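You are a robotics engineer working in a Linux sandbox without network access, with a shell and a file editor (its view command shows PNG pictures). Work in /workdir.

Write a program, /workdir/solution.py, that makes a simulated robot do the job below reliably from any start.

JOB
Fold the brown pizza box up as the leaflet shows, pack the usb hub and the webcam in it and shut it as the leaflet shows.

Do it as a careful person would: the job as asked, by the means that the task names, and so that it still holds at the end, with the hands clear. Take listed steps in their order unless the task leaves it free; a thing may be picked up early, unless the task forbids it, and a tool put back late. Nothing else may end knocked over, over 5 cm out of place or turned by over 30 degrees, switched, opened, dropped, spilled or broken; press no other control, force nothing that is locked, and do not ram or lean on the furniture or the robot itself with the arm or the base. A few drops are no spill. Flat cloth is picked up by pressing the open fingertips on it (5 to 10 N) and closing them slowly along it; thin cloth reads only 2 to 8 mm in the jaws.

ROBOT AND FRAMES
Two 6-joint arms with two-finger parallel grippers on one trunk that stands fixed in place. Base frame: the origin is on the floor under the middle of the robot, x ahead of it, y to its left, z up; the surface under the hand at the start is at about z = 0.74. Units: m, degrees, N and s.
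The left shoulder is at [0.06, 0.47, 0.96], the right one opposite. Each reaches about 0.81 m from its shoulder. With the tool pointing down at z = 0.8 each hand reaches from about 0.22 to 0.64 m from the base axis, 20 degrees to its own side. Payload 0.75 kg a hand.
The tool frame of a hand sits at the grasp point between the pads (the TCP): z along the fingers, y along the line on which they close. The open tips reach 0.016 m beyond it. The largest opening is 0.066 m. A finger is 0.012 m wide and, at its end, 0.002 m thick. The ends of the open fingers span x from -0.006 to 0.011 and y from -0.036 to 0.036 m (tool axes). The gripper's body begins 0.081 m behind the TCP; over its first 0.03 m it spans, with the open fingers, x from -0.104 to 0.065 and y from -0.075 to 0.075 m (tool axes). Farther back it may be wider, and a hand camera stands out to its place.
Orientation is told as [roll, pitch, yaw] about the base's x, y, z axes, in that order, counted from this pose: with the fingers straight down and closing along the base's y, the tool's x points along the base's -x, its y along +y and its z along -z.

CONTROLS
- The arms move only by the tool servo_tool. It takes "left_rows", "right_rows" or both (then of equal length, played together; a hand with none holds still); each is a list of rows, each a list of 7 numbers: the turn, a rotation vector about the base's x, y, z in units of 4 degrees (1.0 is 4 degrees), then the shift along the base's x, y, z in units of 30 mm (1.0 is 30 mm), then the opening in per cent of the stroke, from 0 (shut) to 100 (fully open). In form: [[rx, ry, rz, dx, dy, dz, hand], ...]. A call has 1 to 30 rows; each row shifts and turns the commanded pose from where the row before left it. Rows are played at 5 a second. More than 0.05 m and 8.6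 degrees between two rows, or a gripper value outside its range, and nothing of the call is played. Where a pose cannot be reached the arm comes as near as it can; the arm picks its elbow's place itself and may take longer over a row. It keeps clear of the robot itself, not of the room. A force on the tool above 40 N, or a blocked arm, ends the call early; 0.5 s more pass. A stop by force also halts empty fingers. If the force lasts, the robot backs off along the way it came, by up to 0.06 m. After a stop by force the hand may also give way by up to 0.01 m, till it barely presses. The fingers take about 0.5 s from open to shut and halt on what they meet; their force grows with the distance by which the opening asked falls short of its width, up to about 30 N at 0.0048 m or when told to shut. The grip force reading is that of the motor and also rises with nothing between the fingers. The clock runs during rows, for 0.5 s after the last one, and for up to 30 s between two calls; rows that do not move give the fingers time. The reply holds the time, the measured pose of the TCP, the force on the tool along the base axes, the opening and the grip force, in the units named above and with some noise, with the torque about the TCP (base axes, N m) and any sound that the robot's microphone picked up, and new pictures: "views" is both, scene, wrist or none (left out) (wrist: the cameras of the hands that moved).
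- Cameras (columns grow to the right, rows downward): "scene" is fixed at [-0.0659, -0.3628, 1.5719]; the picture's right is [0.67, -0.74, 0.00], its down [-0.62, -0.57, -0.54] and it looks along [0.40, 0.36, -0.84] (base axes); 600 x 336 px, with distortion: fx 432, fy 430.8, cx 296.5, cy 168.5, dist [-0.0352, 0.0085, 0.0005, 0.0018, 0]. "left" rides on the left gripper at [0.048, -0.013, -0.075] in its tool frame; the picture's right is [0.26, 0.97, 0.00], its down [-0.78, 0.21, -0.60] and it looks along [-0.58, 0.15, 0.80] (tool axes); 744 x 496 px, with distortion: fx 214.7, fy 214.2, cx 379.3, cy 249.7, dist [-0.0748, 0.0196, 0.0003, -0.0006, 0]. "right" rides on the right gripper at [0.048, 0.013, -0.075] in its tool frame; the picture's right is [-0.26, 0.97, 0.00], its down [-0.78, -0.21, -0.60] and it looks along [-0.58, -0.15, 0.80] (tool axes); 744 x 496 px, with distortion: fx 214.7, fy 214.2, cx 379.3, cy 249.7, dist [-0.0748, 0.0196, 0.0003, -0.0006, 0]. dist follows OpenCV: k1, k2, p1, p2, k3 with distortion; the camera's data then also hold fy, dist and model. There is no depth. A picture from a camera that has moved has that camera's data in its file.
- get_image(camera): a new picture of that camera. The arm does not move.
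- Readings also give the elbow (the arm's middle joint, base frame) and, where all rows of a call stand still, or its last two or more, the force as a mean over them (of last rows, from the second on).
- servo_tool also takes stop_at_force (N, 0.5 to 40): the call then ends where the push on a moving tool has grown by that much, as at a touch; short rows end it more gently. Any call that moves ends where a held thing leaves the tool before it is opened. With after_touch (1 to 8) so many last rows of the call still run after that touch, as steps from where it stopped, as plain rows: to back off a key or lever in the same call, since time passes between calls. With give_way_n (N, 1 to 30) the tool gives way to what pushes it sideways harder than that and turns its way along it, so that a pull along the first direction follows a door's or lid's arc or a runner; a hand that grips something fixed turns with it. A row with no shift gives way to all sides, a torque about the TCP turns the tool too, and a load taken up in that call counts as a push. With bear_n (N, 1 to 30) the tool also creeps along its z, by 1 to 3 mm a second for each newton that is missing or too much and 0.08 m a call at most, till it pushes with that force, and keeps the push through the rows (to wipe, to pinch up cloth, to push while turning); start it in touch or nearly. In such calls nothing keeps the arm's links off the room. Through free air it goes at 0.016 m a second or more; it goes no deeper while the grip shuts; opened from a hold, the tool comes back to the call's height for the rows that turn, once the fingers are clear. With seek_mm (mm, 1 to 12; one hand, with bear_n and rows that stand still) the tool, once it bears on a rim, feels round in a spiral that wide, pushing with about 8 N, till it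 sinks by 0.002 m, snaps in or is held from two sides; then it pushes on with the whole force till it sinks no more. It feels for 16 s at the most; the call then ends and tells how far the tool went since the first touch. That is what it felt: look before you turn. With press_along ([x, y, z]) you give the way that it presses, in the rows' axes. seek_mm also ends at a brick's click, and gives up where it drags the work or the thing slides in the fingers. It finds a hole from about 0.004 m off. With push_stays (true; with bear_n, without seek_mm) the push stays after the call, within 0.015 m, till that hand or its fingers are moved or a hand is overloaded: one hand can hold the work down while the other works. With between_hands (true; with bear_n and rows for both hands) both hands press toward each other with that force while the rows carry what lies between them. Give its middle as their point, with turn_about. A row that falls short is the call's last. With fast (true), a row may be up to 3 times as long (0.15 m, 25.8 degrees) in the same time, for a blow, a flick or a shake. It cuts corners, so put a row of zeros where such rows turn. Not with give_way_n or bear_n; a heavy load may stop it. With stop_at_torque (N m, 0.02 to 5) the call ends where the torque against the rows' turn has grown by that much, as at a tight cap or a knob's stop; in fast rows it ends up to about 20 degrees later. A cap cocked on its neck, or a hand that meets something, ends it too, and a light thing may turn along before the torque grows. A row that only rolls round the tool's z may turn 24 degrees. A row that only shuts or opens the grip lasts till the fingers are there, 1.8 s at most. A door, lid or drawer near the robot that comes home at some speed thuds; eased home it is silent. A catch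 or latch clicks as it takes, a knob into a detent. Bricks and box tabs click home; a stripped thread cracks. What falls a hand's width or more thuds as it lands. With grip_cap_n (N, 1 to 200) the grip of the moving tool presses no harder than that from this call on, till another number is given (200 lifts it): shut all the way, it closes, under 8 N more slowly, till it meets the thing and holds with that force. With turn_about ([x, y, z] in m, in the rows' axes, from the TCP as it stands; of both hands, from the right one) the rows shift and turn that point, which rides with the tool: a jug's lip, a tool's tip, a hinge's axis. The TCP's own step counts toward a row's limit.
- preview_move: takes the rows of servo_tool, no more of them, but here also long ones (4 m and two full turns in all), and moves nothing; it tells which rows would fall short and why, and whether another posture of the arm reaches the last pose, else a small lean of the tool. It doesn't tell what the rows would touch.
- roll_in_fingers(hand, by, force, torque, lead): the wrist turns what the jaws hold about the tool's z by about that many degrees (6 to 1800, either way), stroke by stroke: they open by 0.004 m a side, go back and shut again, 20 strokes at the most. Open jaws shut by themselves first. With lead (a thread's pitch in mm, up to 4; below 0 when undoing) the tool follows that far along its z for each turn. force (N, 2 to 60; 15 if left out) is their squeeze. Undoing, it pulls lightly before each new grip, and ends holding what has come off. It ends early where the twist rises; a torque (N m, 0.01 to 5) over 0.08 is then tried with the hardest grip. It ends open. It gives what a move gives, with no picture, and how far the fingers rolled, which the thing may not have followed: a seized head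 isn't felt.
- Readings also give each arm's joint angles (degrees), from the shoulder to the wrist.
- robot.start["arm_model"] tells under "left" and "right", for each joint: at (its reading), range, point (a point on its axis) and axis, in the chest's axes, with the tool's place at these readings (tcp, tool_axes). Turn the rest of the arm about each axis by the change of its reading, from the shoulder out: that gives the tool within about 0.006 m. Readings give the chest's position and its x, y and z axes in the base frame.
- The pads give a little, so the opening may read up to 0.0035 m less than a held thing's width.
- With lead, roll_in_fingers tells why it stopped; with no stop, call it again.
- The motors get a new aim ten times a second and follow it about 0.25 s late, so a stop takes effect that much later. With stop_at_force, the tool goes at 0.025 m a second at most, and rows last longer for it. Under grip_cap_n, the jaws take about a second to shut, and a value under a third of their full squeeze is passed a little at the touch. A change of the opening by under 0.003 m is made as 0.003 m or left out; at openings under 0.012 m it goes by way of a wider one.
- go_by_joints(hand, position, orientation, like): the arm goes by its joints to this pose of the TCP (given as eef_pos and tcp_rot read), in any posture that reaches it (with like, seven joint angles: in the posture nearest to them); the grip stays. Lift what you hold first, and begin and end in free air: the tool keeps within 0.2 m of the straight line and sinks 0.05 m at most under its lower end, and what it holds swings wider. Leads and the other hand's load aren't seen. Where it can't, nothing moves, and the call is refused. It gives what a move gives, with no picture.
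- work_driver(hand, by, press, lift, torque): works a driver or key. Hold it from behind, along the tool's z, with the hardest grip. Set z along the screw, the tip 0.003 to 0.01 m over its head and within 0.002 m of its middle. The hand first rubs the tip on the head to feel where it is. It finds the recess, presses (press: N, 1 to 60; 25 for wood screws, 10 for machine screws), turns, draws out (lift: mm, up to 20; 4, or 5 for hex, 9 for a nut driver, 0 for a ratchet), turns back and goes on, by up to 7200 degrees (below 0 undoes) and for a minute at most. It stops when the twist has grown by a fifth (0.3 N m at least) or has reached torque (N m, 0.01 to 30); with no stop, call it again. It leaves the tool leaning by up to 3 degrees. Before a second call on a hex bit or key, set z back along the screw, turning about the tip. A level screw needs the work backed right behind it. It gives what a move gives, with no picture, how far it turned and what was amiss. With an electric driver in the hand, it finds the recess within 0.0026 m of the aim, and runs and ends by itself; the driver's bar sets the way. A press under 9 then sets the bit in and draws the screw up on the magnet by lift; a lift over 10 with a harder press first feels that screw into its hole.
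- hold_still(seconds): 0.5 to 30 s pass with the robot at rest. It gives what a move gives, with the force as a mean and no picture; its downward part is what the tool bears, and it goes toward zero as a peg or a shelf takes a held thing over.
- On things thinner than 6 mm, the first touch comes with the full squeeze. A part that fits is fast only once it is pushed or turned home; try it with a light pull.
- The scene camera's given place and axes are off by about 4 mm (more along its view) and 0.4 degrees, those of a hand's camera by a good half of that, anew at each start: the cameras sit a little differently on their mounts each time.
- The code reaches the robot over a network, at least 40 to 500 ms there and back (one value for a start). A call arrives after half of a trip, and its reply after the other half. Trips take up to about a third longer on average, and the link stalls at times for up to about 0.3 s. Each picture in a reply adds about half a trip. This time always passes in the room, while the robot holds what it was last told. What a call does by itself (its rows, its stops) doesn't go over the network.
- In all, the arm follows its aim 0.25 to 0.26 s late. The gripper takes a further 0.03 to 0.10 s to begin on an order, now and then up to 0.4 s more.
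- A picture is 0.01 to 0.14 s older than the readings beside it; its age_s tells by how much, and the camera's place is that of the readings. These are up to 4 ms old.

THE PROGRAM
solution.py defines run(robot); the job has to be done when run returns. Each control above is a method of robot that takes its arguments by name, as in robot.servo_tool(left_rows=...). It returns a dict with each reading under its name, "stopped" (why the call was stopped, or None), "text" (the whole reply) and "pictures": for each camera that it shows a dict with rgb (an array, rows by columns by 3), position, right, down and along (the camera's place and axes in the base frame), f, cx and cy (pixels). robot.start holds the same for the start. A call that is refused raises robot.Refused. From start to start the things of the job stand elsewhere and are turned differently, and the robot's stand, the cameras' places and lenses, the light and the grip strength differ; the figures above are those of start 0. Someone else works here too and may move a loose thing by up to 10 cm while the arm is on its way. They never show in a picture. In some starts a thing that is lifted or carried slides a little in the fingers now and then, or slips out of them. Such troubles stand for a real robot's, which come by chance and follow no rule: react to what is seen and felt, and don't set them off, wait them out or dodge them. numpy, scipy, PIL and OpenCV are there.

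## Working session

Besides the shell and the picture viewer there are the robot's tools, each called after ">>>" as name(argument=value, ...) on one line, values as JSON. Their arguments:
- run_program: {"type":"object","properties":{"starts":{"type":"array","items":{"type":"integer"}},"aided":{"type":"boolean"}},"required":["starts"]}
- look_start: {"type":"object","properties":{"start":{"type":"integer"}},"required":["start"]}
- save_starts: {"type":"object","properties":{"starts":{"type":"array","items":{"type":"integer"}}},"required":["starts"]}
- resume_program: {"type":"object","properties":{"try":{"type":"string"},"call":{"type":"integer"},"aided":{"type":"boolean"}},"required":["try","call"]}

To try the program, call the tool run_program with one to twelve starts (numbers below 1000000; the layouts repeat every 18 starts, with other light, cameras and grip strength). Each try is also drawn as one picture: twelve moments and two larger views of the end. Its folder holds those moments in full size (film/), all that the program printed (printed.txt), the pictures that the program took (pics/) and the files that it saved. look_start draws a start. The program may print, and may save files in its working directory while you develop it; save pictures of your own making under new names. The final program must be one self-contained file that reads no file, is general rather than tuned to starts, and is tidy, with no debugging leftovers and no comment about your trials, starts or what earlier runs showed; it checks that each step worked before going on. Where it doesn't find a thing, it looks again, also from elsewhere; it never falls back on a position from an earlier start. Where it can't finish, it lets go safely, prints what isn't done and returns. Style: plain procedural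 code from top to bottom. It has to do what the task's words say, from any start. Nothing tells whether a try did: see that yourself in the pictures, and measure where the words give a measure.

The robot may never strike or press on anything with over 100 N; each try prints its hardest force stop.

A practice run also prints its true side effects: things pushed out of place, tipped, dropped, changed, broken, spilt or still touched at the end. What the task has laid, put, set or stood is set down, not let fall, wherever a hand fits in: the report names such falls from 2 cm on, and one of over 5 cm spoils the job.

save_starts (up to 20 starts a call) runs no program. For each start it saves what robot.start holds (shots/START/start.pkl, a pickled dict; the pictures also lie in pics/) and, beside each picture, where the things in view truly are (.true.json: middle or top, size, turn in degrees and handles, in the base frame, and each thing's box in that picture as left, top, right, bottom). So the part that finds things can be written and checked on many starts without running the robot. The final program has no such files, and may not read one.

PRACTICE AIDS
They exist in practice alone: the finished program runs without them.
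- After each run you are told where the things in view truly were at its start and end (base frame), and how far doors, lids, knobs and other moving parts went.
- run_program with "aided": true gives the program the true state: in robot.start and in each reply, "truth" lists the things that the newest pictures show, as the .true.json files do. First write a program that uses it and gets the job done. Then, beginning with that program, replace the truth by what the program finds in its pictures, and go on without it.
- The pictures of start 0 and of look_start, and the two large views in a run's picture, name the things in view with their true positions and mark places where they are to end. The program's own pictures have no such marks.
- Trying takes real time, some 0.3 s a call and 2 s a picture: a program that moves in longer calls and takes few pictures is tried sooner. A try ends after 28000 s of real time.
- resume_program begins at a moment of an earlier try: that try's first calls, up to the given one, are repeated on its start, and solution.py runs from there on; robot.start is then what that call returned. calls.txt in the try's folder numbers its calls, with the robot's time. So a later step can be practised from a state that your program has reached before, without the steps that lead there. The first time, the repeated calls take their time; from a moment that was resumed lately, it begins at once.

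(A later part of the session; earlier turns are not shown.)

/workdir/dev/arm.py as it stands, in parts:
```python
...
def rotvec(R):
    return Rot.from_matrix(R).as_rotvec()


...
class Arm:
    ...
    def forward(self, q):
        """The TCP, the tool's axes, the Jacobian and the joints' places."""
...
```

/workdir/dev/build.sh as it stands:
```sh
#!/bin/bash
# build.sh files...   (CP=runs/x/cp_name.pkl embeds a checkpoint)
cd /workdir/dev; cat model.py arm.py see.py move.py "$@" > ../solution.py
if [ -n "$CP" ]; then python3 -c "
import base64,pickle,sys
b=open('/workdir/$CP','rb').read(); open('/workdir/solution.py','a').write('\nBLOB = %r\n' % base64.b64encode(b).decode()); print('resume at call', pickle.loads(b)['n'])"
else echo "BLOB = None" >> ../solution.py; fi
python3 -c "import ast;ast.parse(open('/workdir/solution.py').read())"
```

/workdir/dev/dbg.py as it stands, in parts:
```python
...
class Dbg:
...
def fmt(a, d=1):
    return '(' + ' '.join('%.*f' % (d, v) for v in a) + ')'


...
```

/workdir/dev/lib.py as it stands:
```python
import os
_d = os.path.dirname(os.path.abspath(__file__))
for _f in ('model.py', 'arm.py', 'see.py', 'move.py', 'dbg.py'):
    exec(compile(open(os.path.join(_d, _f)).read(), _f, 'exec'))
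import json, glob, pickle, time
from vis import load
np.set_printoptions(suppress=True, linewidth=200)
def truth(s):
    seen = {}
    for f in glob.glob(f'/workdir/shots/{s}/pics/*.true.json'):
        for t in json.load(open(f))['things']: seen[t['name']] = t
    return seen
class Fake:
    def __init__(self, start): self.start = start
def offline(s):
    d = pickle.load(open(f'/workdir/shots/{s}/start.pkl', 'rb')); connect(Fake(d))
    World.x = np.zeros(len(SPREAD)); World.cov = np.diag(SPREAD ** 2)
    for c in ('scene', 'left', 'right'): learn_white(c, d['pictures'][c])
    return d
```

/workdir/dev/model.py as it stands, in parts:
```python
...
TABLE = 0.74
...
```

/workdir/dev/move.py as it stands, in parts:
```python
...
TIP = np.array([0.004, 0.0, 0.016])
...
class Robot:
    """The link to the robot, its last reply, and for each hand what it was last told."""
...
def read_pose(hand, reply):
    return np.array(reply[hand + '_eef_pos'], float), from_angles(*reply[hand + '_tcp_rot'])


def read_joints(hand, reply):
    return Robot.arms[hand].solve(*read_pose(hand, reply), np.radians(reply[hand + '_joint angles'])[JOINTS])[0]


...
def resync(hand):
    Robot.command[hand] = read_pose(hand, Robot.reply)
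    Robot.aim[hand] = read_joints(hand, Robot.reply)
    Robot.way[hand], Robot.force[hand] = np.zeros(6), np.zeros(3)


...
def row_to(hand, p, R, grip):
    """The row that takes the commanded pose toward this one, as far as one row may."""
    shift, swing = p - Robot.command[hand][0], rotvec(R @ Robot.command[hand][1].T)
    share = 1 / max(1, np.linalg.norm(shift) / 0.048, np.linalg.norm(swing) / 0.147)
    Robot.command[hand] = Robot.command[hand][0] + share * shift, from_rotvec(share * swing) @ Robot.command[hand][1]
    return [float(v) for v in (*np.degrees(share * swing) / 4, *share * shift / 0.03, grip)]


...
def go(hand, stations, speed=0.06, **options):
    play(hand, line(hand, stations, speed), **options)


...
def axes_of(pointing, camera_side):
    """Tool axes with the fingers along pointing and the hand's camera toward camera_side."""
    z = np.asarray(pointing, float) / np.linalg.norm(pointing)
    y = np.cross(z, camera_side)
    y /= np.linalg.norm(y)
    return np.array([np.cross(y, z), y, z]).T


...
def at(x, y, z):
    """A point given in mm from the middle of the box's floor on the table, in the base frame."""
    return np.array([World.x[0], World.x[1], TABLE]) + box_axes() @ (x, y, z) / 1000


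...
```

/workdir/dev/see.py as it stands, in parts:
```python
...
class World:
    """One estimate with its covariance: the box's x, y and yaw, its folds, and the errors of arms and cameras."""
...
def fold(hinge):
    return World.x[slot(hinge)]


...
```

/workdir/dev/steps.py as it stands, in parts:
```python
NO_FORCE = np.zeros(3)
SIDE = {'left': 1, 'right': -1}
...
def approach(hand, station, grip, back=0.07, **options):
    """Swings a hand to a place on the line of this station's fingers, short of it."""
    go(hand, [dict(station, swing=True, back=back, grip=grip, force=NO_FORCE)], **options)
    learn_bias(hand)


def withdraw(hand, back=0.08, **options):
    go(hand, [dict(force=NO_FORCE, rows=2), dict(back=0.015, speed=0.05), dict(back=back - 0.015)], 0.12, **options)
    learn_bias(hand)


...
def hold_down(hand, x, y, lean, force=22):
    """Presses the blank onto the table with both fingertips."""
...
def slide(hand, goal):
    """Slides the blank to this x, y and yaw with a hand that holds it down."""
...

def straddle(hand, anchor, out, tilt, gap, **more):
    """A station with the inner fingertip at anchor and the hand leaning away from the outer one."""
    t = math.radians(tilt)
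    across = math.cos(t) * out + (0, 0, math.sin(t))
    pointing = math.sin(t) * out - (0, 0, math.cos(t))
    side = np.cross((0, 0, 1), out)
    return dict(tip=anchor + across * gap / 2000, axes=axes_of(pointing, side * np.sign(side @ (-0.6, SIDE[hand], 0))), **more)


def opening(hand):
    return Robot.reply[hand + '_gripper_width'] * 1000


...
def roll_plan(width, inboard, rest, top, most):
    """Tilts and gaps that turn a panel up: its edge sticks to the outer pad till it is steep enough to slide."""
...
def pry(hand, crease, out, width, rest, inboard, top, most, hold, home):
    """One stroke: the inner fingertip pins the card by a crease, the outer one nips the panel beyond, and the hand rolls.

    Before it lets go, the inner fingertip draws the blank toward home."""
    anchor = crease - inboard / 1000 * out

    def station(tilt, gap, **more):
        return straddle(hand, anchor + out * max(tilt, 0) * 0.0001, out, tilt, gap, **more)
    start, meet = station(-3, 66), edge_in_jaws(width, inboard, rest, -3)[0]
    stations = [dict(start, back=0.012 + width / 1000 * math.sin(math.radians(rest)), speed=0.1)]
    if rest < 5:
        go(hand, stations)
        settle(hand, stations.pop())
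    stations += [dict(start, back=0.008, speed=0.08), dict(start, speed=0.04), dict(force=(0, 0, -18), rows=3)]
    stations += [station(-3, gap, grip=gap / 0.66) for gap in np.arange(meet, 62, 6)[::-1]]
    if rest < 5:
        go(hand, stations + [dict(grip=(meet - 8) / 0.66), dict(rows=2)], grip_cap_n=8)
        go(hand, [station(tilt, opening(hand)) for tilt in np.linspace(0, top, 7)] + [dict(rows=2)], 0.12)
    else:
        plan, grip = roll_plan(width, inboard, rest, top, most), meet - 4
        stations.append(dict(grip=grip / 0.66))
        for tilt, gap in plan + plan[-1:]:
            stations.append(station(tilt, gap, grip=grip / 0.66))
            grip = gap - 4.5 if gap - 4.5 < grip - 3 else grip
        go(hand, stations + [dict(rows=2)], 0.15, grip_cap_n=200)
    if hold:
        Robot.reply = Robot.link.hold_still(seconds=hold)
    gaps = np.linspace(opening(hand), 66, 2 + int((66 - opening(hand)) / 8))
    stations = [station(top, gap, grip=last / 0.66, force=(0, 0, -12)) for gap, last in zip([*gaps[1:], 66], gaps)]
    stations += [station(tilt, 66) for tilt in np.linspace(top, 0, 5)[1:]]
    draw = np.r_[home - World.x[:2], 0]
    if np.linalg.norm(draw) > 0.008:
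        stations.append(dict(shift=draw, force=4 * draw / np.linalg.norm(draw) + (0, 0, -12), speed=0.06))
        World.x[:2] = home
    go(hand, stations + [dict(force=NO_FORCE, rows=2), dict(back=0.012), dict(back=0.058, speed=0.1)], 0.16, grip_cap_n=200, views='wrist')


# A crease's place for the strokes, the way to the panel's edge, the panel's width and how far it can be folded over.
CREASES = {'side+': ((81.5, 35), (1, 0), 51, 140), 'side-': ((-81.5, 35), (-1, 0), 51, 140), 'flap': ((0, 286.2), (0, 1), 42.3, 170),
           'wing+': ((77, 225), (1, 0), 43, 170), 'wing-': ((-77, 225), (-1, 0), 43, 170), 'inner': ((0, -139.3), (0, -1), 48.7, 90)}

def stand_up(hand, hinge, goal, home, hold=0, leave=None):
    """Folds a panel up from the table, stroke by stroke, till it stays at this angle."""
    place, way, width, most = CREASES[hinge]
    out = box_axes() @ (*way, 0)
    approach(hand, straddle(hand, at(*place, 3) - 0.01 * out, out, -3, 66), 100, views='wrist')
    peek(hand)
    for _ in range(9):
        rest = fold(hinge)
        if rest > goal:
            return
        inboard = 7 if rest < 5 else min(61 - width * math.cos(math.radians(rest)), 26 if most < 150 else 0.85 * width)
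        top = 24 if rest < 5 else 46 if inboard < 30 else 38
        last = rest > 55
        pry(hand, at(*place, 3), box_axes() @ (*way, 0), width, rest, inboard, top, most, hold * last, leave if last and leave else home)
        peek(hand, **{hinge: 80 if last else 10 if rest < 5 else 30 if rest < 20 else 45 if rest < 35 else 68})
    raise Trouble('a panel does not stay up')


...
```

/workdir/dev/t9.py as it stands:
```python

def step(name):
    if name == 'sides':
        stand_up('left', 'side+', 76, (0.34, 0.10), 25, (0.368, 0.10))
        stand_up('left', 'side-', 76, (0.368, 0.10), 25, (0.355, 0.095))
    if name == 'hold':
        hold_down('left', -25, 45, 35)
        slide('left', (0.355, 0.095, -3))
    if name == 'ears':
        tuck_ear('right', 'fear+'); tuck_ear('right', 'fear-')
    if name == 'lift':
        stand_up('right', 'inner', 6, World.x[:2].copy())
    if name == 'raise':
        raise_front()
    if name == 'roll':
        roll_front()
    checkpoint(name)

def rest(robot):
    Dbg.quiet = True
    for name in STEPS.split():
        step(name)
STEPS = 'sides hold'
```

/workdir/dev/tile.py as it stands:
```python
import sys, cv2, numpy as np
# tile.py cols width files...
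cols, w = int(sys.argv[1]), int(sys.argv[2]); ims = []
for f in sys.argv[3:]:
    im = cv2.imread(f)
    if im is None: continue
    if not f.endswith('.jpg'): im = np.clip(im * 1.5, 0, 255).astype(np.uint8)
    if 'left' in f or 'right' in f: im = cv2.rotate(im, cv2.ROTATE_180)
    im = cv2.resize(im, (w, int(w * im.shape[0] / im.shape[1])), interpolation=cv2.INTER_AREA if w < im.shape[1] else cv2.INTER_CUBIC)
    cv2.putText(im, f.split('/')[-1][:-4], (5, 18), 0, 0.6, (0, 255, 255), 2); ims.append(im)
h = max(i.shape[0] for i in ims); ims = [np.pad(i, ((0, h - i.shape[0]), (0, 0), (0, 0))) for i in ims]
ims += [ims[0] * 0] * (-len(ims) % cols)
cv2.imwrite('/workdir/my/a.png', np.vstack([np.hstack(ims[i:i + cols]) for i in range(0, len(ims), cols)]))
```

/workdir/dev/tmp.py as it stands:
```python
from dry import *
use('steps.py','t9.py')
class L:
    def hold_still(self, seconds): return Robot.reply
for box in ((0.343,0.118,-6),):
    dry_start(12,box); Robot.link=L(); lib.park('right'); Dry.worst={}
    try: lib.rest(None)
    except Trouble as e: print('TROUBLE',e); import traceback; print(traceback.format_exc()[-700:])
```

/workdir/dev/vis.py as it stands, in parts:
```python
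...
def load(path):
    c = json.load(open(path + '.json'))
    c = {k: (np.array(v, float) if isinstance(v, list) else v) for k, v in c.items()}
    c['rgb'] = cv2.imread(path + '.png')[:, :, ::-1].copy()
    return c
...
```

```bash
cd /workdir && cat > dev/t10.py <<'EOF'

def clear(hand, tip, R):
    p0, R0 = read_pose(hand, Robot.reply); p = tip - R @ TIP
    mid = p + (0.03, 0, 0.08)
    rows = [[*np.degrees(rotvec(R @ R0.T)) / 4, *(mid - p0) / 0.03, 100], [0, 0, 0, *(p - mid) / 0.03, 100]]
    t = Robot.link.preview_move(**{hand + '_rows': [[float(v) for v in r] for r in rows]})['text']
    if Dbg.first: print(t[:300]); Dbg.first = False
    return 'body' not in t

def rest(robot):
    Dbg.first = True
    for hand, y, z, tilt, lean in (('left', 0.15, -0.015, -3, 0), ('left', 0.05, -0.015, -3, 0), ('left', 0.30, -0.015, -3, 0), ('left', 0.15, 0.0, -3, 0), ('left', 0.15, 0.02, -3, 0),
                                   ('left', 0.15, 0.035, -3, 0), ('right', -0.02, 0.027, -3, -25), ('right', -0.02, 0.027, 3, -25)):
        R = axes_of(-np.array([math.tan(math.radians(tilt)), math.tan(math.radians(lean)), 1]), (0, SIDE[hand], 0))
        lo, hi = 0.18, 0.31
        for _ in range(6):
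            m = (lo + hi) / 2
            lo, hi = (lo, m) if clear(hand, np.array([m, y, TABLE + z]), R) else (m, hi)
        print(hand, y, z, tilt, lean, '%.3f' % hi)
EOF
CP=runs/014_start12/cp_a.pkl dev/build.sh dbg.py tb.py steps.py t10.py; cat dev/lay.py | head -30
```

```text
resume at call 7
from lib import *
def rect(c,s,yaw):
    R=turn((0,0,1),yaw)[:2,:2]; return np.array(c[:2])+(np.array([[1,1],[1,-1],[-1,-1],[-1,1]])*np.array(s[:2])/2)@R.T
ims=[]
for s in range(18):
    T=truth(s); im=np.full((330,480,3),255,np.uint8); k=430
    def px(p): p=np.atleast_2d(p); return np.c_[(0.62-p[:,1])*k,(0.78-p[:,0])*k].astype(np.int32)
    b=T['brown pizza box']; R=turn((0,0,1),b['yaw'])[:2,:2]
    for n in NAMES: cv2.polylines(im,[px(np.array(PANELS[n][3])/1000@R.T+b['centre'][:2])],True,(40,90,160))
    for n,t in T.items():
        if 'pizza' in n or 'centre' not in t or 'size' not in t: continue
        col={'usb hub':(160,160,0),'webcam':(0,0,0),'leaflet':(0,160,0)}.get(n,(0,0,255))
        cv2.polylines(im,[px(rect(t['centre'],t['size'],t['yaw']))],True,col,2 if n in('usb hub','webcam') else 1)
    for sh in (0.47,-0.47): cv2.circle(im,tuple(px(np.array([0.06,sh]))[0]),int(0.6*k),(200,200,200))
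    cv2.line(im,tuple(px(np.array([0.177,0.7]))[0]),tuple(px(np.array([0.177,-0.7]))[0]),(100,100,100))
    cv2.line(im,tuple(px(np.array([0,0]))[0]),tuple(px(np.array([0.8,0]))[0]),(220,220,220))
    cv2.putText(im,str(s),(5,20),0,0.7,(0,0,0),2); cv2.rectangle(im,(0,0),(479,329),(0,0,0)); ims.append(im)
ims+=[ims[0]*0]*2
cv2.imwrite('/workdir/my/a.png',np.vstack([np.hstack(ims[i:i+4]) for i in range(0,20,4)]))
```

>>> resume_program(try="runs/014_start12", call=7, aided=false)

```text
start 12: the program ran to its end; ended at 22 s after 48 calls; force stops 0; side effects: none; picture: runs/026_start12/film.png
truly, at the start (base frame, m): brown pizza box middle [0.358, 0.087, 0.741], turned -5.0 degrees; usb hub middle [0.35, -0.286, 0.748], turned -26.0 degrees; brown pizza box inside top [0.358, 0.088, 0.743], turned -5.0 degrees; webcam middle [0.286, -0.18, 0.749], turned -42.0 degrees; brown pizza box front wall middle [0.349, -0.02, 0.741], turned to -0.0 degrees (shut 90.0, open 0.0); brown pizza box left side middle [0.251, 0.096, 0.741], turned to -0.0 degrees (shut 90.0, open 0.0); brown pizza box wall top middle [0.346, -0.049, 0.741], turned to -0.0 degrees (shut 90.0, open 0.0); brown pizza box right side middle [0.465, 0.077, 0.741], turned to -0.0 degrees (shut 90.0, open 0.0); brown pizza box left front ear middle [0.242, -0.011, 0.741], turned to -0.0 degrees (shut 90.0, open 0.0); brown pizza box inner wall middle [0.344, -0.077, 0.741], turned to -0.0 degrees (shut 90.0, open 0.0); brown pizza box back wall middle [0.368, 0.194, 0.741], turned to -0.0 degrees (shut 90.0, open 0.0); brown pizza box right front ear middle [0.455, -0.03, 0.741], turned to -0.0 degrees (shut 90.0, open 0.0); brown pizza box left back ear middle [0.261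, 0.202, 0.741], turned to 0.0 degrees (shut 90.0, open 0.0); brown pizza box right back ear middle [0.474, 0.184, 0.741], turned to 0.0 degrees (shut 90.0, open 0.0); hard disk middle [0.405, -0.398, 0.789], turned -90.0 degrees; leaflet middle [0.625, 0.015, 0.873], turned -89.0 degrees
truly, at the end (base frame, m): brown pizza box middle [0.343, 0.118, 0.741], turned -6.0 degrees; usb hub middle [0.35, -0.286, 0.748], turned -26.0 degrees; brown pizza box inside top [0.343, 0.119, 0.743], turned -6.0 degrees; webcam middle [0.286, -0.18, 0.749], turned -42.0 degrees; brown pizza box back wall middle [0.354, 0.224, 0.741], turned to 0.0 degrees (shut 90.0, open 0.0); brown pizza box left side middle [0.237, 0.128, 0.742], turned to 0.4 degrees (shut 90.0, open 0.0); brown pizza box left back ear middle [0.247, 0.234, 0.742], turned to 0.3 degrees (shut 90.0, open 0.0); brown pizza box right side middle [0.45, 0.107, 0.742], turned to 0.4 degrees (shut 90.0, open 0.0); brown pizza box right back ear middle [0.46, 0.213, 0.742], turned to 0.3 degrees (shut 90.0, open 0.0); brown pizza box lid middle [0.364, 0.326, 0.741], turned to -0.0 degrees (shut 90.0, open 0.0); brown pizza box front wall middle [0.333, 0.011, 0.742], turned to 0.2 degrees (shut 90.0, open 0.0); brown pizza box left lid wing middle [0.268, 0.339, 0.742], turned to 0.1 degrees (shut 90.0, open 0.0); brown pizza box right lid wing middle [0.46, 0.32, 0.742], turned to 0.0 degrees (shut 90.0, open 0.0); brown pizza box wall top middle [0.33, -0.018, 0.742], turned to -0.0 degrees (shut 90.0, open 0.0); brown pizza box left front ear middle [0.226, 0.021, 0.742], turned to 0.3 degrees (shut 90.0, open 0.0); brown pizza box right front ear middle [0.439, 0.0, 0.742], turned to 0.3 degrees (shut 90.0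, open 0.0)
truly, parts that move: brown pizza box front wall turns from 90 (shut) to 0 (open) degrees: -0 at the start, -0 to 0.2 on the way, 0.2 at the end; brown pizza box left side turns from 90 (shut) to 0 (open) degrees: -0 at the start, -0 to 0.4 on the way, 0.4 at the end; brown pizza box wall top turns from 90 (shut) to 0 (open) degrees: -0 at the start, -0 to -0 on the way, -0 at the end; brown pizza box right side turns from 90 (shut) to 0 (open) degrees: -0 at the start, -0 to 0.4 on the way, 0.4 at the end; brown pizza box left front ear turns from 90 (shut) to 0 (open) degrees: -0 at the start, -0 to 0.3 on the way, 0.3 at the end; brown pizza box inner wall turns from 90 (shut) to 0 (open) degrees: -0 at the start, -0 to -0 on the way, -0 at the end; brown pizza box back wall turns from 90 (shut) to 0 (open) degrees: -0 at the start, -0 to -0 on the way, 0 at the end; brown pizza box right front ear turns from 90 (shut) to 0 (open) degrees: -0 at the start, -0 to 0.3 on the way, 0.3 at the end
left hand would fall short: row 2 (row 2: the arm would meet the robot's body; short by 0.013 m and 0.0 degrees; no clear posture reaches the last pose from here; it does with the tool turned by [0.0, 15.0, 0.0] degrees about the base axes)
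left 0.15 -0.015 -3 0 0.253
left 0.05 -0.015 -3 0 0.253
left 0.3 -0.015 -3 0 0.253
left 0.15 0.0 -3 0 0.237
left 0.15 0.02 -3 0 0.233
left 0.15 0.035 -3 0 0.229
right -0.02 0.027 -3 -25 0.243
right -0.02 0.027 3 -25 0.235
```

```bash
cd /workdir
python3 - <<'EOF'
s=open('dev/steps.py').read()
i=s.index("    if rest < 5:\n        go(hand, stations + [dict(grip"); j=s.index("    if hold:")
s=s[:i]+'''    if rest < 15:
        go(hand, stations + [dict(grip=(meet - 8) / 0.66), dict(rows=2)], grip_cap_n=8)
        stations, grip = [], opening(hand) - 1.5
        inboard += min(0, opening(hand) + 2.5 - meet)
    else:
        grip = meet - 4
        stations.append(dict(grip=grip / 0.66))
    if rest < 5:
        go(hand, [station(tilt, opening(hand)) for tilt in np.linspace(0, top, 7)] + [dict(rows=2)], 0.12)
    else:
        plan = roll_plan(width, inboard, rest, top, most)
        for tilt, gap in plan + plan[-1:]:
            stations.append(station(tilt, gap, grip=grip / 0.66))
            grip = gap - 4.5 if gap - 4.5 < grip - 3 else grip
        go(hand, stations + [dict(rows=2)], 0.15, grip_cap_n=200)
'''+s[j:]
i=s.index("    draw = np.r_[home"); j=s.index("    go(hand, stations + [dict(force=NO_FORCE")
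s=s[:i]+'''    draw = (home - crease) * (1, 1, 0)
    if np.linalg.norm(draw) > 0.004:
        stations.append(dict(shift=draw, force=4 * draw / np.linalg.norm(draw) + (0, 0, -12), speed=0.06))
'''+s[j:]
s=s.replace("((81.5, 35), (1, 0)","((81.5, 60), (1, 0)").replace("((-81.5, 35), (-1, 0)","((-81.5, 60), (-1, 0)")
s=s.replace("def stand_up(hand, hinge, goal, home, hold=0, leave=None):","def stand_up(hand, hinge, goal, hold=0):")
s=s.replace("hold * last, leave if last and leave else home)","hold * last, home)").replace("    for _ in range(9):\n        rest = fold(hinge)","    home = at(*place, 3) + 0.005 * out\n    for _ in range(9):\n        rest = fold(hinge)")
s=s.replace("draws the blank toward home.","draws the crease back toward home.")
s=s.replace('''def straddle(hand''','''def shift_blank(*goal):
    hold_down('left', 0, 45, 10, 18)
    slide('left', goal)
    withdraw('left')


def straddle(hand''',1)
open('dev/steps.py','w').write(s)
s=open('dev/t9.py').read()
i=s.index("    if name == 'sides'"); j=s.index("    if name == 'hold'")
s=s[:i]+'''    if name == 'far':
        stand_up('left', 'side+', 76, 25)
    if name == 'near':
        shift_blank(0.377, 0.095, 1)
        stand_up('left', 'side-', 76, 25)
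'''+s[j:]
s=s.replace("6, World.x[:2].copy())","6)").replace("STEPS = 'sides hold'","STEPS = 'near hold ears'")
open('dev/t9.py','w').write(s)
EOF
cd dev; python3 tmp.py; cd ..;  CP=runs/025_start12/cp_27.pkl dev/build.sh dbg.py tb.py steps.py t9.py
```

```text
near     hands 116 table 22 platform 14 leaflet 72 body-box 20 bend 35 elbow 64 limit 15 calls 20
hold     hands 198 table 39 platform 54 leaflet 103 body-box 25 bend 28 elbow 111 limit 38 calls 23
ears     hands 18 table 77 platform 6 [r(-105 -109 27)] leaflet 42 body-box 34 bend 19 elbow 48 limit 10 calls 31
resume at call 27
```

>>> resume_program(try="runs/025_start12", call=27, aided=true)

```text
start 12: the program ran to its end; ended at 156 s after 14 calls; force stops 0; side effects: none; picture: runs/027_start12/film.png
truly, at the start (base frame, m): brown pizza box middle [0.358, 0.087, 0.741], turned -5.0 degrees; usb hub middle [0.35, -0.286, 0.748], turned -26.0 degrees; brown pizza box inside top [0.358, 0.088, 0.743], turned -5.0 degrees; webcam middle [0.286, -0.18, 0.749], turned -42.0 degrees; brown pizza box front wall middle [0.349, -0.02, 0.741], turned to -0.0 degrees (shut 90.0, open 0.0); brown pizza box left side middle [0.251, 0.096, 0.741], turned to -0.0 degrees (shut 90.0, open 0.0); brown pizza box wall top middle [0.346, -0.049, 0.741], turned to -0.0 degrees (shut 90.0, open 0.0); brown pizza box right side middle [0.465, 0.077, 0.741], turned to -0.0 degrees (shut 90.0, open 0.0); brown pizza box left front ear middle [0.242, -0.011, 0.741], turned to -0.0 degrees (shut 90.0, open 0.0); brown pizza box inner wall middle [0.344, -0.077, 0.741], turned to -0.0 degrees (shut 90.0, open 0.0); brown pizza box back wall middle [0.368, 0.194, 0.741], turned to -0.0 degrees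 (shut 90.0, open 0.0); brown pizza box right front ear middle [0.455, -0.03, 0.741], turned to -0.0 degrees (shut 90.0, open 0.0); brown pizza box left back ear middle [0.261, 0.202, 0.741], turned to 0.0 degrees (shut 90.0, open 0.0); brown pizza box right back ear middle [0.474, 0.184, 0.741], turned to 0.0 degrees (shut 90.0, open 0.0); hard disk middle [0.405, -0.398, 0.789], turned -90.0 degrees; leaflet middle [0.625, 0.015, 0.873], turned -89.0 degrees
truly, at the end (base frame, m): brown pizza box middle [0.371, 0.095, 0.741], turned 2.0 degrees; usb hub middle [0.35, -0.286, 0.748], turned -26.0 degrees; brown pizza box inside top [0.371, 0.097, 0.743], turned 2.0 degrees; webcam middle [0.286, -0.18, 0.749], turned -42.0 degrees; brown pizza box left back ear middle [0.26, 0.199, 0.742], turned to 0.2 degrees (shut 90.0, open 0.0); brown pizza box left side middle [0.264, 0.092, 0.742], turned to 1.3 degrees (shut 90.0, open 0.0); brown pizza box back wall middle [0.367, 0.203, 0.742], turned to 0.0 degrees (shut 90.0, open 0.0); brown pizza box left lid wing middle [0.267, 0.305, 0.742], turned to 0.1 degrees (shut 90.0, open 0.0); brown pizza box left front ear middle [0.267, -0.016, 0.742], turned to 0.3 degrees (shut 90.0, open 0.0); brown pizza box lid middle [0.364, 0.305, 0.742], turned to -0.0 degrees (shut 90.0, open 0.0); brown pizza box front wall middle [0.374, -0.012, 0.742], turned to 0.3 degrees (shut 90.0, open 0.0); brown pizza box right back ear middle [0.451, 0.205, 0.767], turned to 0.7 degrees (shut 90.0, open 0.0); brown pizza box right side middle [0.455, 0.098, 0.767], turned to 83.1 degrees (shut 90.0, open 0.0); brown pizza box wall top middle [0.375, -0.041, 0.742], turned to -0.2 degrees (shut 90.0, open 0.0); brown pizza box inner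 wall middle [0.376, -0.069, 0.742], turned to -0.1 degrees (shut 90.0, open 0.0); hard disk middle [0.405, -0.398, 0.789], turned -90.0 degrees
truly, parts that move: brown pizza box front wall turns from 90 (shut) to 0 (open) degrees: -0 at the start, -0 to 1 on the way, 0.3 at the end; brown pizza box left side turns from 90 (shut) to 0 (open) degrees: -0 at the start, -0 to 1.3 on the way, 1.3 at the end; brown pizza box wall top turns from 90 (shut) to 0 (open) degrees: -0 at the start, -0.2 to -0 on the way, -0.2 at the end; brown pizza box right side turns from 90 (shut) to 0 (open) degrees: -0 at the start, -0 to 140.3 on the way, 83.1 at the end; brown pizza box left front ear turns from 90 (shut) to 0 (open) degrees: -0 at the start, -0 to 0.4 on the way, 0.3 at the end; brown pizza box inner wall turns from 90 (shut) to 0 (open) degrees: -0 at the start, -0.1 to -0 on the way, -0.1 at the end; brown pizza box back wall turns from 90 (shut) to 0 (open) degrees: -0 at the start, -0 to 0.3 on the way, 0 at the end; brown pizza box right front ear turns from 90 (shut) to 0 (open) degrees: -0 at the start, -11.9 to 0.5 on the way, 0.5 at the end
  #28 look 15 l 153/510 box (361 97 3) T  side+ 83
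  #30 look 16 l 112/463 box (375 94 2) T  side+ 83
  #32 look 17 l 202/559 box (375 93 2) T  side+ 83
  #38 look 18 l 195/558 box (371 94 2) T  side+ 83
TROUBLE a move was cut short: out of reach
```

```bash
cd /workdir/dev && python3 rd.py 027 29 50 | cut -c1-150; python3 - <<'EOF'
import pickle
import numpy as np
d=pickle.load(open('/workdir/runs/027_start12/log.pkl','rb'))
for e in [e for e in d['log'] if e['kind']=='move'][-2:]:
    print([l for l in e['reply']['text'].split('\n') if 'reach' in l or 'left_eef' in l], np.round(e['hands']['left']['command'][0],4), np.round(np.degrees(e['hands']['left']['bias']),2))
EOF
python3 tile.py 2 740 ../runs/027_start12/v017_left.jpg ../runs/027_start12/v018_left.jpg
```

```text
29 130s l (-3 47 4) miss (-3 2 -1) lean (0 10) w 52 gf 0 F (-2 2 27) cmd (0 0 -18) 
30 132s l (10 45 4) miss (-7 3 -1) lean (1 9) w 52 gf 0 F (-11 7 30) cmd (0 0 -18) 
   look 16 (375 94 2) {'side+': 83}
31 134s l (1 63 81) miss (-3 3 -2) lean (1 9) w 53 gf 0 F (0 -1 -5) cmd (0 0 0) 
32 136s l (-106 55 75) miss (2 -5 4) lean (-4 2) w 66 gf 0 F (4 -8 -3) cmd (0 0 0) 
   look 17 (375 93 2) {'side+': 83}
33 137s l (-109 62 13) miss (-1 2 -0) lean (-3 -0) w 66 gf 0 F (0 -1 2) cmd (0 0 0) 
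34 138s l (-109 62 12) miss (-1 2 -2) lean (-3 -0) w 66 gf 0 F (-3 6 2) cmd (0 0 0) 
35 139s l (-109 60 13) miss (-1 0 -1) lean (-3 -0) w 66 gf 0 F (-2 4 -2) cmd (0 0 0) 
36 146s l (-110 57 1) miss (-6 -3 -0) lean (-3 0) w 60 gf 6 F (-5 2 25) cmd (0 0 -18) 
37 149s l (-103 59 13) miss (2 -1 -3) lean (23 -1) w 48 gf 0 F (-2 -1 20) cmd (0 0 -18) 
38 152s l (-110 58 76) miss (2 -2 3) lean (-0 0) w 66 gf 0 F (-0 1 -5) cmd (0 0 0) 
   look 18 (371 94 2) {'side+': 83}
39 154s l (-108 57 19) miss (0 -3 5) lean (-3 1) w 66 gf 0 F (1 -2 3) cmd (0 0 0) 
40 154s l (-108 60 13) miss (0 0 -1) lean (-3 -0) w 66 gf 0 F (2 -2 2) cmd (0 0 0) 
41 156s l (-108 60 2) miss (-5 -0 0) lean (-3 0) w 66 gf 0 F (1 -1 27) cmd (0 0 -18) 
['left_eef_pos: [0.2606, 0.1412, 0.7714]'] [0.2593 0.1408 0.7619] [-0.85 -0.77  0.05  2.61  1.55 -3.22]
['left_eef_pos: [0.26, 0.1405, 0.7598]', "left hand out of reach, approached as far as the arm can: row 6 (row 6: the arm would meet the robot's body; short by 0.003 m and 0.0 degrees)"] [0.2595 0.1508 0.7374] [-0.85 -0.59  0.04  2.49  1.44 -3.18]
```

View /workdir/my/a.png

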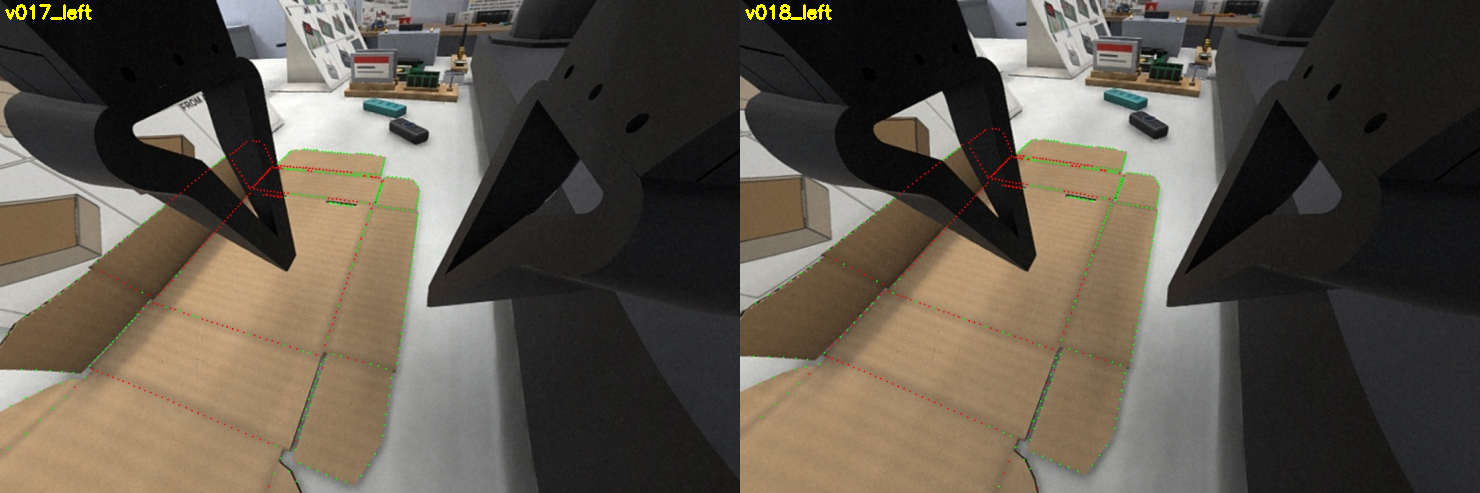

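```bash
cd /workdir && cat > dev/t10.py <<'EOF'

def raw(hand, qs):
    arm = Robot.arms[hand]
    rows = [row_to(hand, *arm.forward(q)[:2], 100) for q in qs]
    Robot.reply = Robot.link.servo_tool(**{hand + '_rows': rows})
    return np.degrees(read_joints(hand, Robot.reply) - qs[-1])

def rest(robot):
    Dbg.quiet = True
    hand = 'left'
    for tip in ((0.27, 0.15, 0.82), (0.45, 0.15, 0.82)):
        approach(hand, dict(tip=tip, axes=axes_of((0, 0, -1), (0, 1, 0))), 100, back=0)
        q = Robot.aim[hand].copy(); s = np.radians([1, 1, 1, 1, 1, 1])
        print('q', fmt(np.degrees(q), 0))
        raw(hand, [q - k * s for k in (1, 2, 3, 4)])
        print('up  ', fmt(raw(hand, [q - k * s for k in (3, 2, 1, 0)]), 2))
        Robot.reply = Robot.link.hold_still(seconds=3); print('wait', fmt(np.degrees(read_joints(hand, Robot.reply) - q), 2))
        for k in (0.5, 1, 1.5, 2, 3, 4):
            print(-k, fmt(raw(hand, [q - k * s]), 2))
        Robot.reply = Robot.link.hold_still(seconds=3); print('wait', fmt(np.degrees(read_joints(hand, Robot.reply) - q + 4 * s), 2))
        for k in (3.5, 3, 2, 1):
            print(-k, fmt(raw(hand, [q - k * s]), 2))
        resync(hand); Robot.command[hand] = Robot.arms[hand].forward(q - s)[:2]
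EOF
CP=runs/014_start12/cp_a.pkl dev/build.sh dbg.py tb.py steps.py t10.py
```

```text
resume at call 7
```

>>> resume_program(try="runs/014_start12", call=7, aided=false)

```text
start 12: the program ran to its end; ended at 58 s after 30 calls; force stops 0; side effects: none; picture: runs/028_start12/film.png
truly, at the start (base frame, m): brown pizza box middle [0.358, 0.087, 0.741], turned -5.0 degrees; usb hub middle [0.35, -0.286, 0.748], turned -26.0 degrees; brown pizza box inside top [0.358, 0.088, 0.743], turned -5.0 degrees; webcam middle [0.286, -0.18, 0.749], turned -42.0 degrees; brown pizza box front wall middle [0.349, -0.02, 0.741], turned to -0.0 degrees (shut 90.0, open 0.0); brown pizza box left side middle [0.251, 0.096, 0.741], turned to -0.0 degrees (shut 90.0, open 0.0); brown pizza box wall top middle [0.346, -0.049, 0.741], turned to -0.0 degrees (shut 90.0, open 0.0); brown pizza box right side middle [0.465, 0.077, 0.741], turned to -0.0 degrees (shut 90.0, open 0.0); brown pizza box left front ear middle [0.242, -0.011, 0.741], turned to -0.0 degrees (shut 90.0, open 0.0); brown pizza box inner wall middle [0.344, -0.077, 0.741], turned to -0.0 degrees (shut 90.0, open 0.0); brown pizza box back wall middle [0.368, 0.194, 0.741], turned to -0.0 degrees (shut 90.0, open 0.0); brown pizza box right front ear middle [0.455, -0.03, 0.741], turned to -0.0 degrees (shut 90.0, open 0.0); brown pizza box left back ear middle [0.261, 0.202, 0.741], turned to 0.0 degrees (shut 90.0, open 0.0); brown pizza box right back ear middle [0.474, 0.184, 0.741], turned to 0.0 degrees (shut 90.0, open 0.0); hard disk middle [0.405, -0.398, 0.789], turned -90.0 degrees; leaflet middle [0.625, 0.015, 0.873], turned -89.0 degrees
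truly, at the end (base frame, m): brown pizza box middle [0.343, 0.118, 0.741], turned -6.0 degrees; usb hub middle [0.35, -0.286, 0.748], turned -26.0 degrees; brown pizza box inside top [0.343, 0.119, 0.743], turned -6.0 degrees; webcam middle [0.286, -0.18, 0.749], turned -42.0 degrees; brown pizza box right side middle [0.45, 0.107, 0.742], turned to 0.4 degrees (shut 90.0, open 0.0); brown pizza box right back ear middle [0.46, 0.213, 0.742], turned to 0.3 degrees (shut 90.0, open 0.0); brown pizza box back wall middle [0.354, 0.224, 0.741], turned to 0.0 degrees (shut 90.0, open 0.0); brown pizza box right front ear middle [0.439, 0.0, 0.742], turned to 0.3 degrees (shut 90.0, open 0.0); leaflet middle [0.625, 0.015, 0.873], turned -89.0 degrees; brown pizza box right lid wing middle [0.46, 0.32, 0.742], turned to 0.0 degrees (shut 90.0, open 0.0); brown pizza box front wall middle [0.333, 0.011, 0.742], turned to 0.2 degrees (shut 90.0, open 0.0); brown pizza box lid middle [0.364, 0.326, 0.741], turned to -0.0 degrees (shut 90.0, open 0.0); brown pizza box wall top middle [0.33, -0.018, 0.742], turned to -0.0 degrees (shut 90.0, open 0.0); hard disk middle [0.405, -0.398, 0.789], turned -90.0 degrees; memory module middle [0.288, -0.398, 0.769], turned -90.0 degrees; brown pizza box left side middle [0.237, 0.128, 0.742], turned to 0.4 degrees (shut 90.0, open 0.0)
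truly, parts that move: brown pizza box front wall turns from 90 (shut) to 0 (open) degrees: -0 at the start, -0 to 0.2 on the way, 0.2 at the end; brown pizza box left side turns from 90 (shut) to 0 (open) degrees: -0 at the start, -0 to 0.4 on the way, 0.4 at the end; brown pizza box wall top turns from 90 (shut) to 0 (open) degrees: -0 at the start, -0 to -0 on the way, -0 at the end; brown pizza box right side turns from 90 (shut) to 0 (open) degrees: -0 at the start, -0 to 0.4 on the way, 0.4 at the end; brown pizza box left front ear turns from 90 (shut) to 0 (open) degrees: -0 at the start, -0 to 0.3 on the way, 0.3 at the end; brown pizza box inner wall turns from 90 (shut) to 0 (open) degrees: -0 at the start, -0 to -0 on the way, -0 at the end; brown pizza box back wall turns from 90 (shut) to 0 (open) degrees: -0 at the start, -0 to -0 on the way, 0 at the end; brown pizza box right front ear turns from 90 (shut) to 0 (open) degrees: -0 at the start, -0 to 0.3 on the way, 0.3 at the end
q (57 18 109 1 51 -35)
up   (-1.22 -0.82 -0.90 1.52 1.49 -2.33)
wait (-1.21 -0.75 -0.74 1.58 1.54 -2.27)
-0.5 (-0.70 -0.25 -0.31 1.45 2.10 -1.46)
-1 (-0.59 0.21 -0.18 1.62 2.08 -1.64)
-1.5 (-0.63 0.75 -0.36 1.99 2.25 -1.67)
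-2 (-0.57 0.84 -0.19 1.89 2.08 -1.78)
-3 (-0.47 0.95 -0.08 1.99 1.98 -1.88)
-4 (-0.53 1.35 -0.66 2.30 2.11 -2.07)
wait (-0.55 1.27 -0.77 2.14 2.02 -2.17)
-3.5 (-0.89 0.72 -1.27 1.90 1.48 -2.05)
-3 (-0.66 0.26 -1.36 1.62 1.71 -1.97)
-2 (-0.84 -0.53 -0.96 1.61 1.34 -2.02)
-1 (-0.97 -0.63 -0.99 1.64 1.61 -2.26)
q (40 39 75 0 66 -50)
up   (-0.64 0.25 -1.70 1.27 1.65 -1.03)
wait (-0.66 0.27 -1.59 1.39 1.81 -1.10)
-0.5 (-0.29 0.81 -1.31 1.42 2.46 -1.24)
-1 (-0.26 1.37 -1.50 1.25 2.81 -0.86)
-1.5 (-0.30 1.81 -1.32 1.43 2.65 -0.87)
-2 (-0.35 2.30 -1.34 1.54 2.70 -0.77)
-3 (-0.31 2.59 -2.00 1.54 3.32 -1.03)
-4 (-0.56 2.62 -2.13 1.68 3.04 -1.45)
wait (-0.57 2.34 -2.20 1.67 2.67 -1.42)
-3.5 (-0.76 1.86 -2.33 1.56 2.22 -1.66)
-3 (-0.68 1.35 -2.06 1.31 2.21 -1.21)
-2 (-0.59 0.36 -2.08 1.33 2.42 -1.06)
-1 (-0.66 0.16 -2.02 1.17 2.32 -1.41)
```

```bash
cd /workdir; ls dev; wc -l dev/*.py; cat dev/build.sh
```

```text
arm.py
brief.sh
build.sh
crop.py
dbg.py
dry.py
fing.py
hand_view.py
lay.py
lib.py
model.py
move.py
old
rd.py
see.py
steps.py
stiff.py
t10.py
t5.py
t6.py
t8.py
t9.py
tb.py
tile.py
tmp.py
vis.py
   60 dev/arm.py
   10 dev/crop.py
  109 dev/dbg.py
   75 dev/dry.py
   53 dev/fing.py
   21 dev/hand_view.py
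   19 dev/lay.py
   19 dev/lib.py
  129 dev/model.py
  213 dev/move.py
   18 dev/rd.py
  279 dev/see.py
  228 dev/steps.py
   12 dev/stiff.py
   23 dev/t10.py
   31 dev/t5.py
   21 dev/t6.py
   23 dev/t8.py
   25 dev/t9.py
   41 dev/tb.py
   13 dev/tile.py
    8 dev/tmp.py
   22 dev/vis.py
 1452 total
#!/bin/bash
# build.sh files...   (CP=runs/x/cp_name.pkl embeds a checkpoint)
cd /workdir/dev; cat model.py arm.py see.py move.py "$@" > ../solution.py
if [ -n "$CP" ]; then python3 -c "
import base64,pickle,sys
b=open('/workdir/$CP','rb').read(); open('/workdir/solution.py','a').write('\nBLOB = %r\n' % base64.b64encode(b).decode()); print('resume at call', pickle.loads(b)['n'])"
else echo "BLOB = None" >> ../solution.py; fi
python3 -c "import ast;ast.parse(open('/workdir/solution.py').read())"
```

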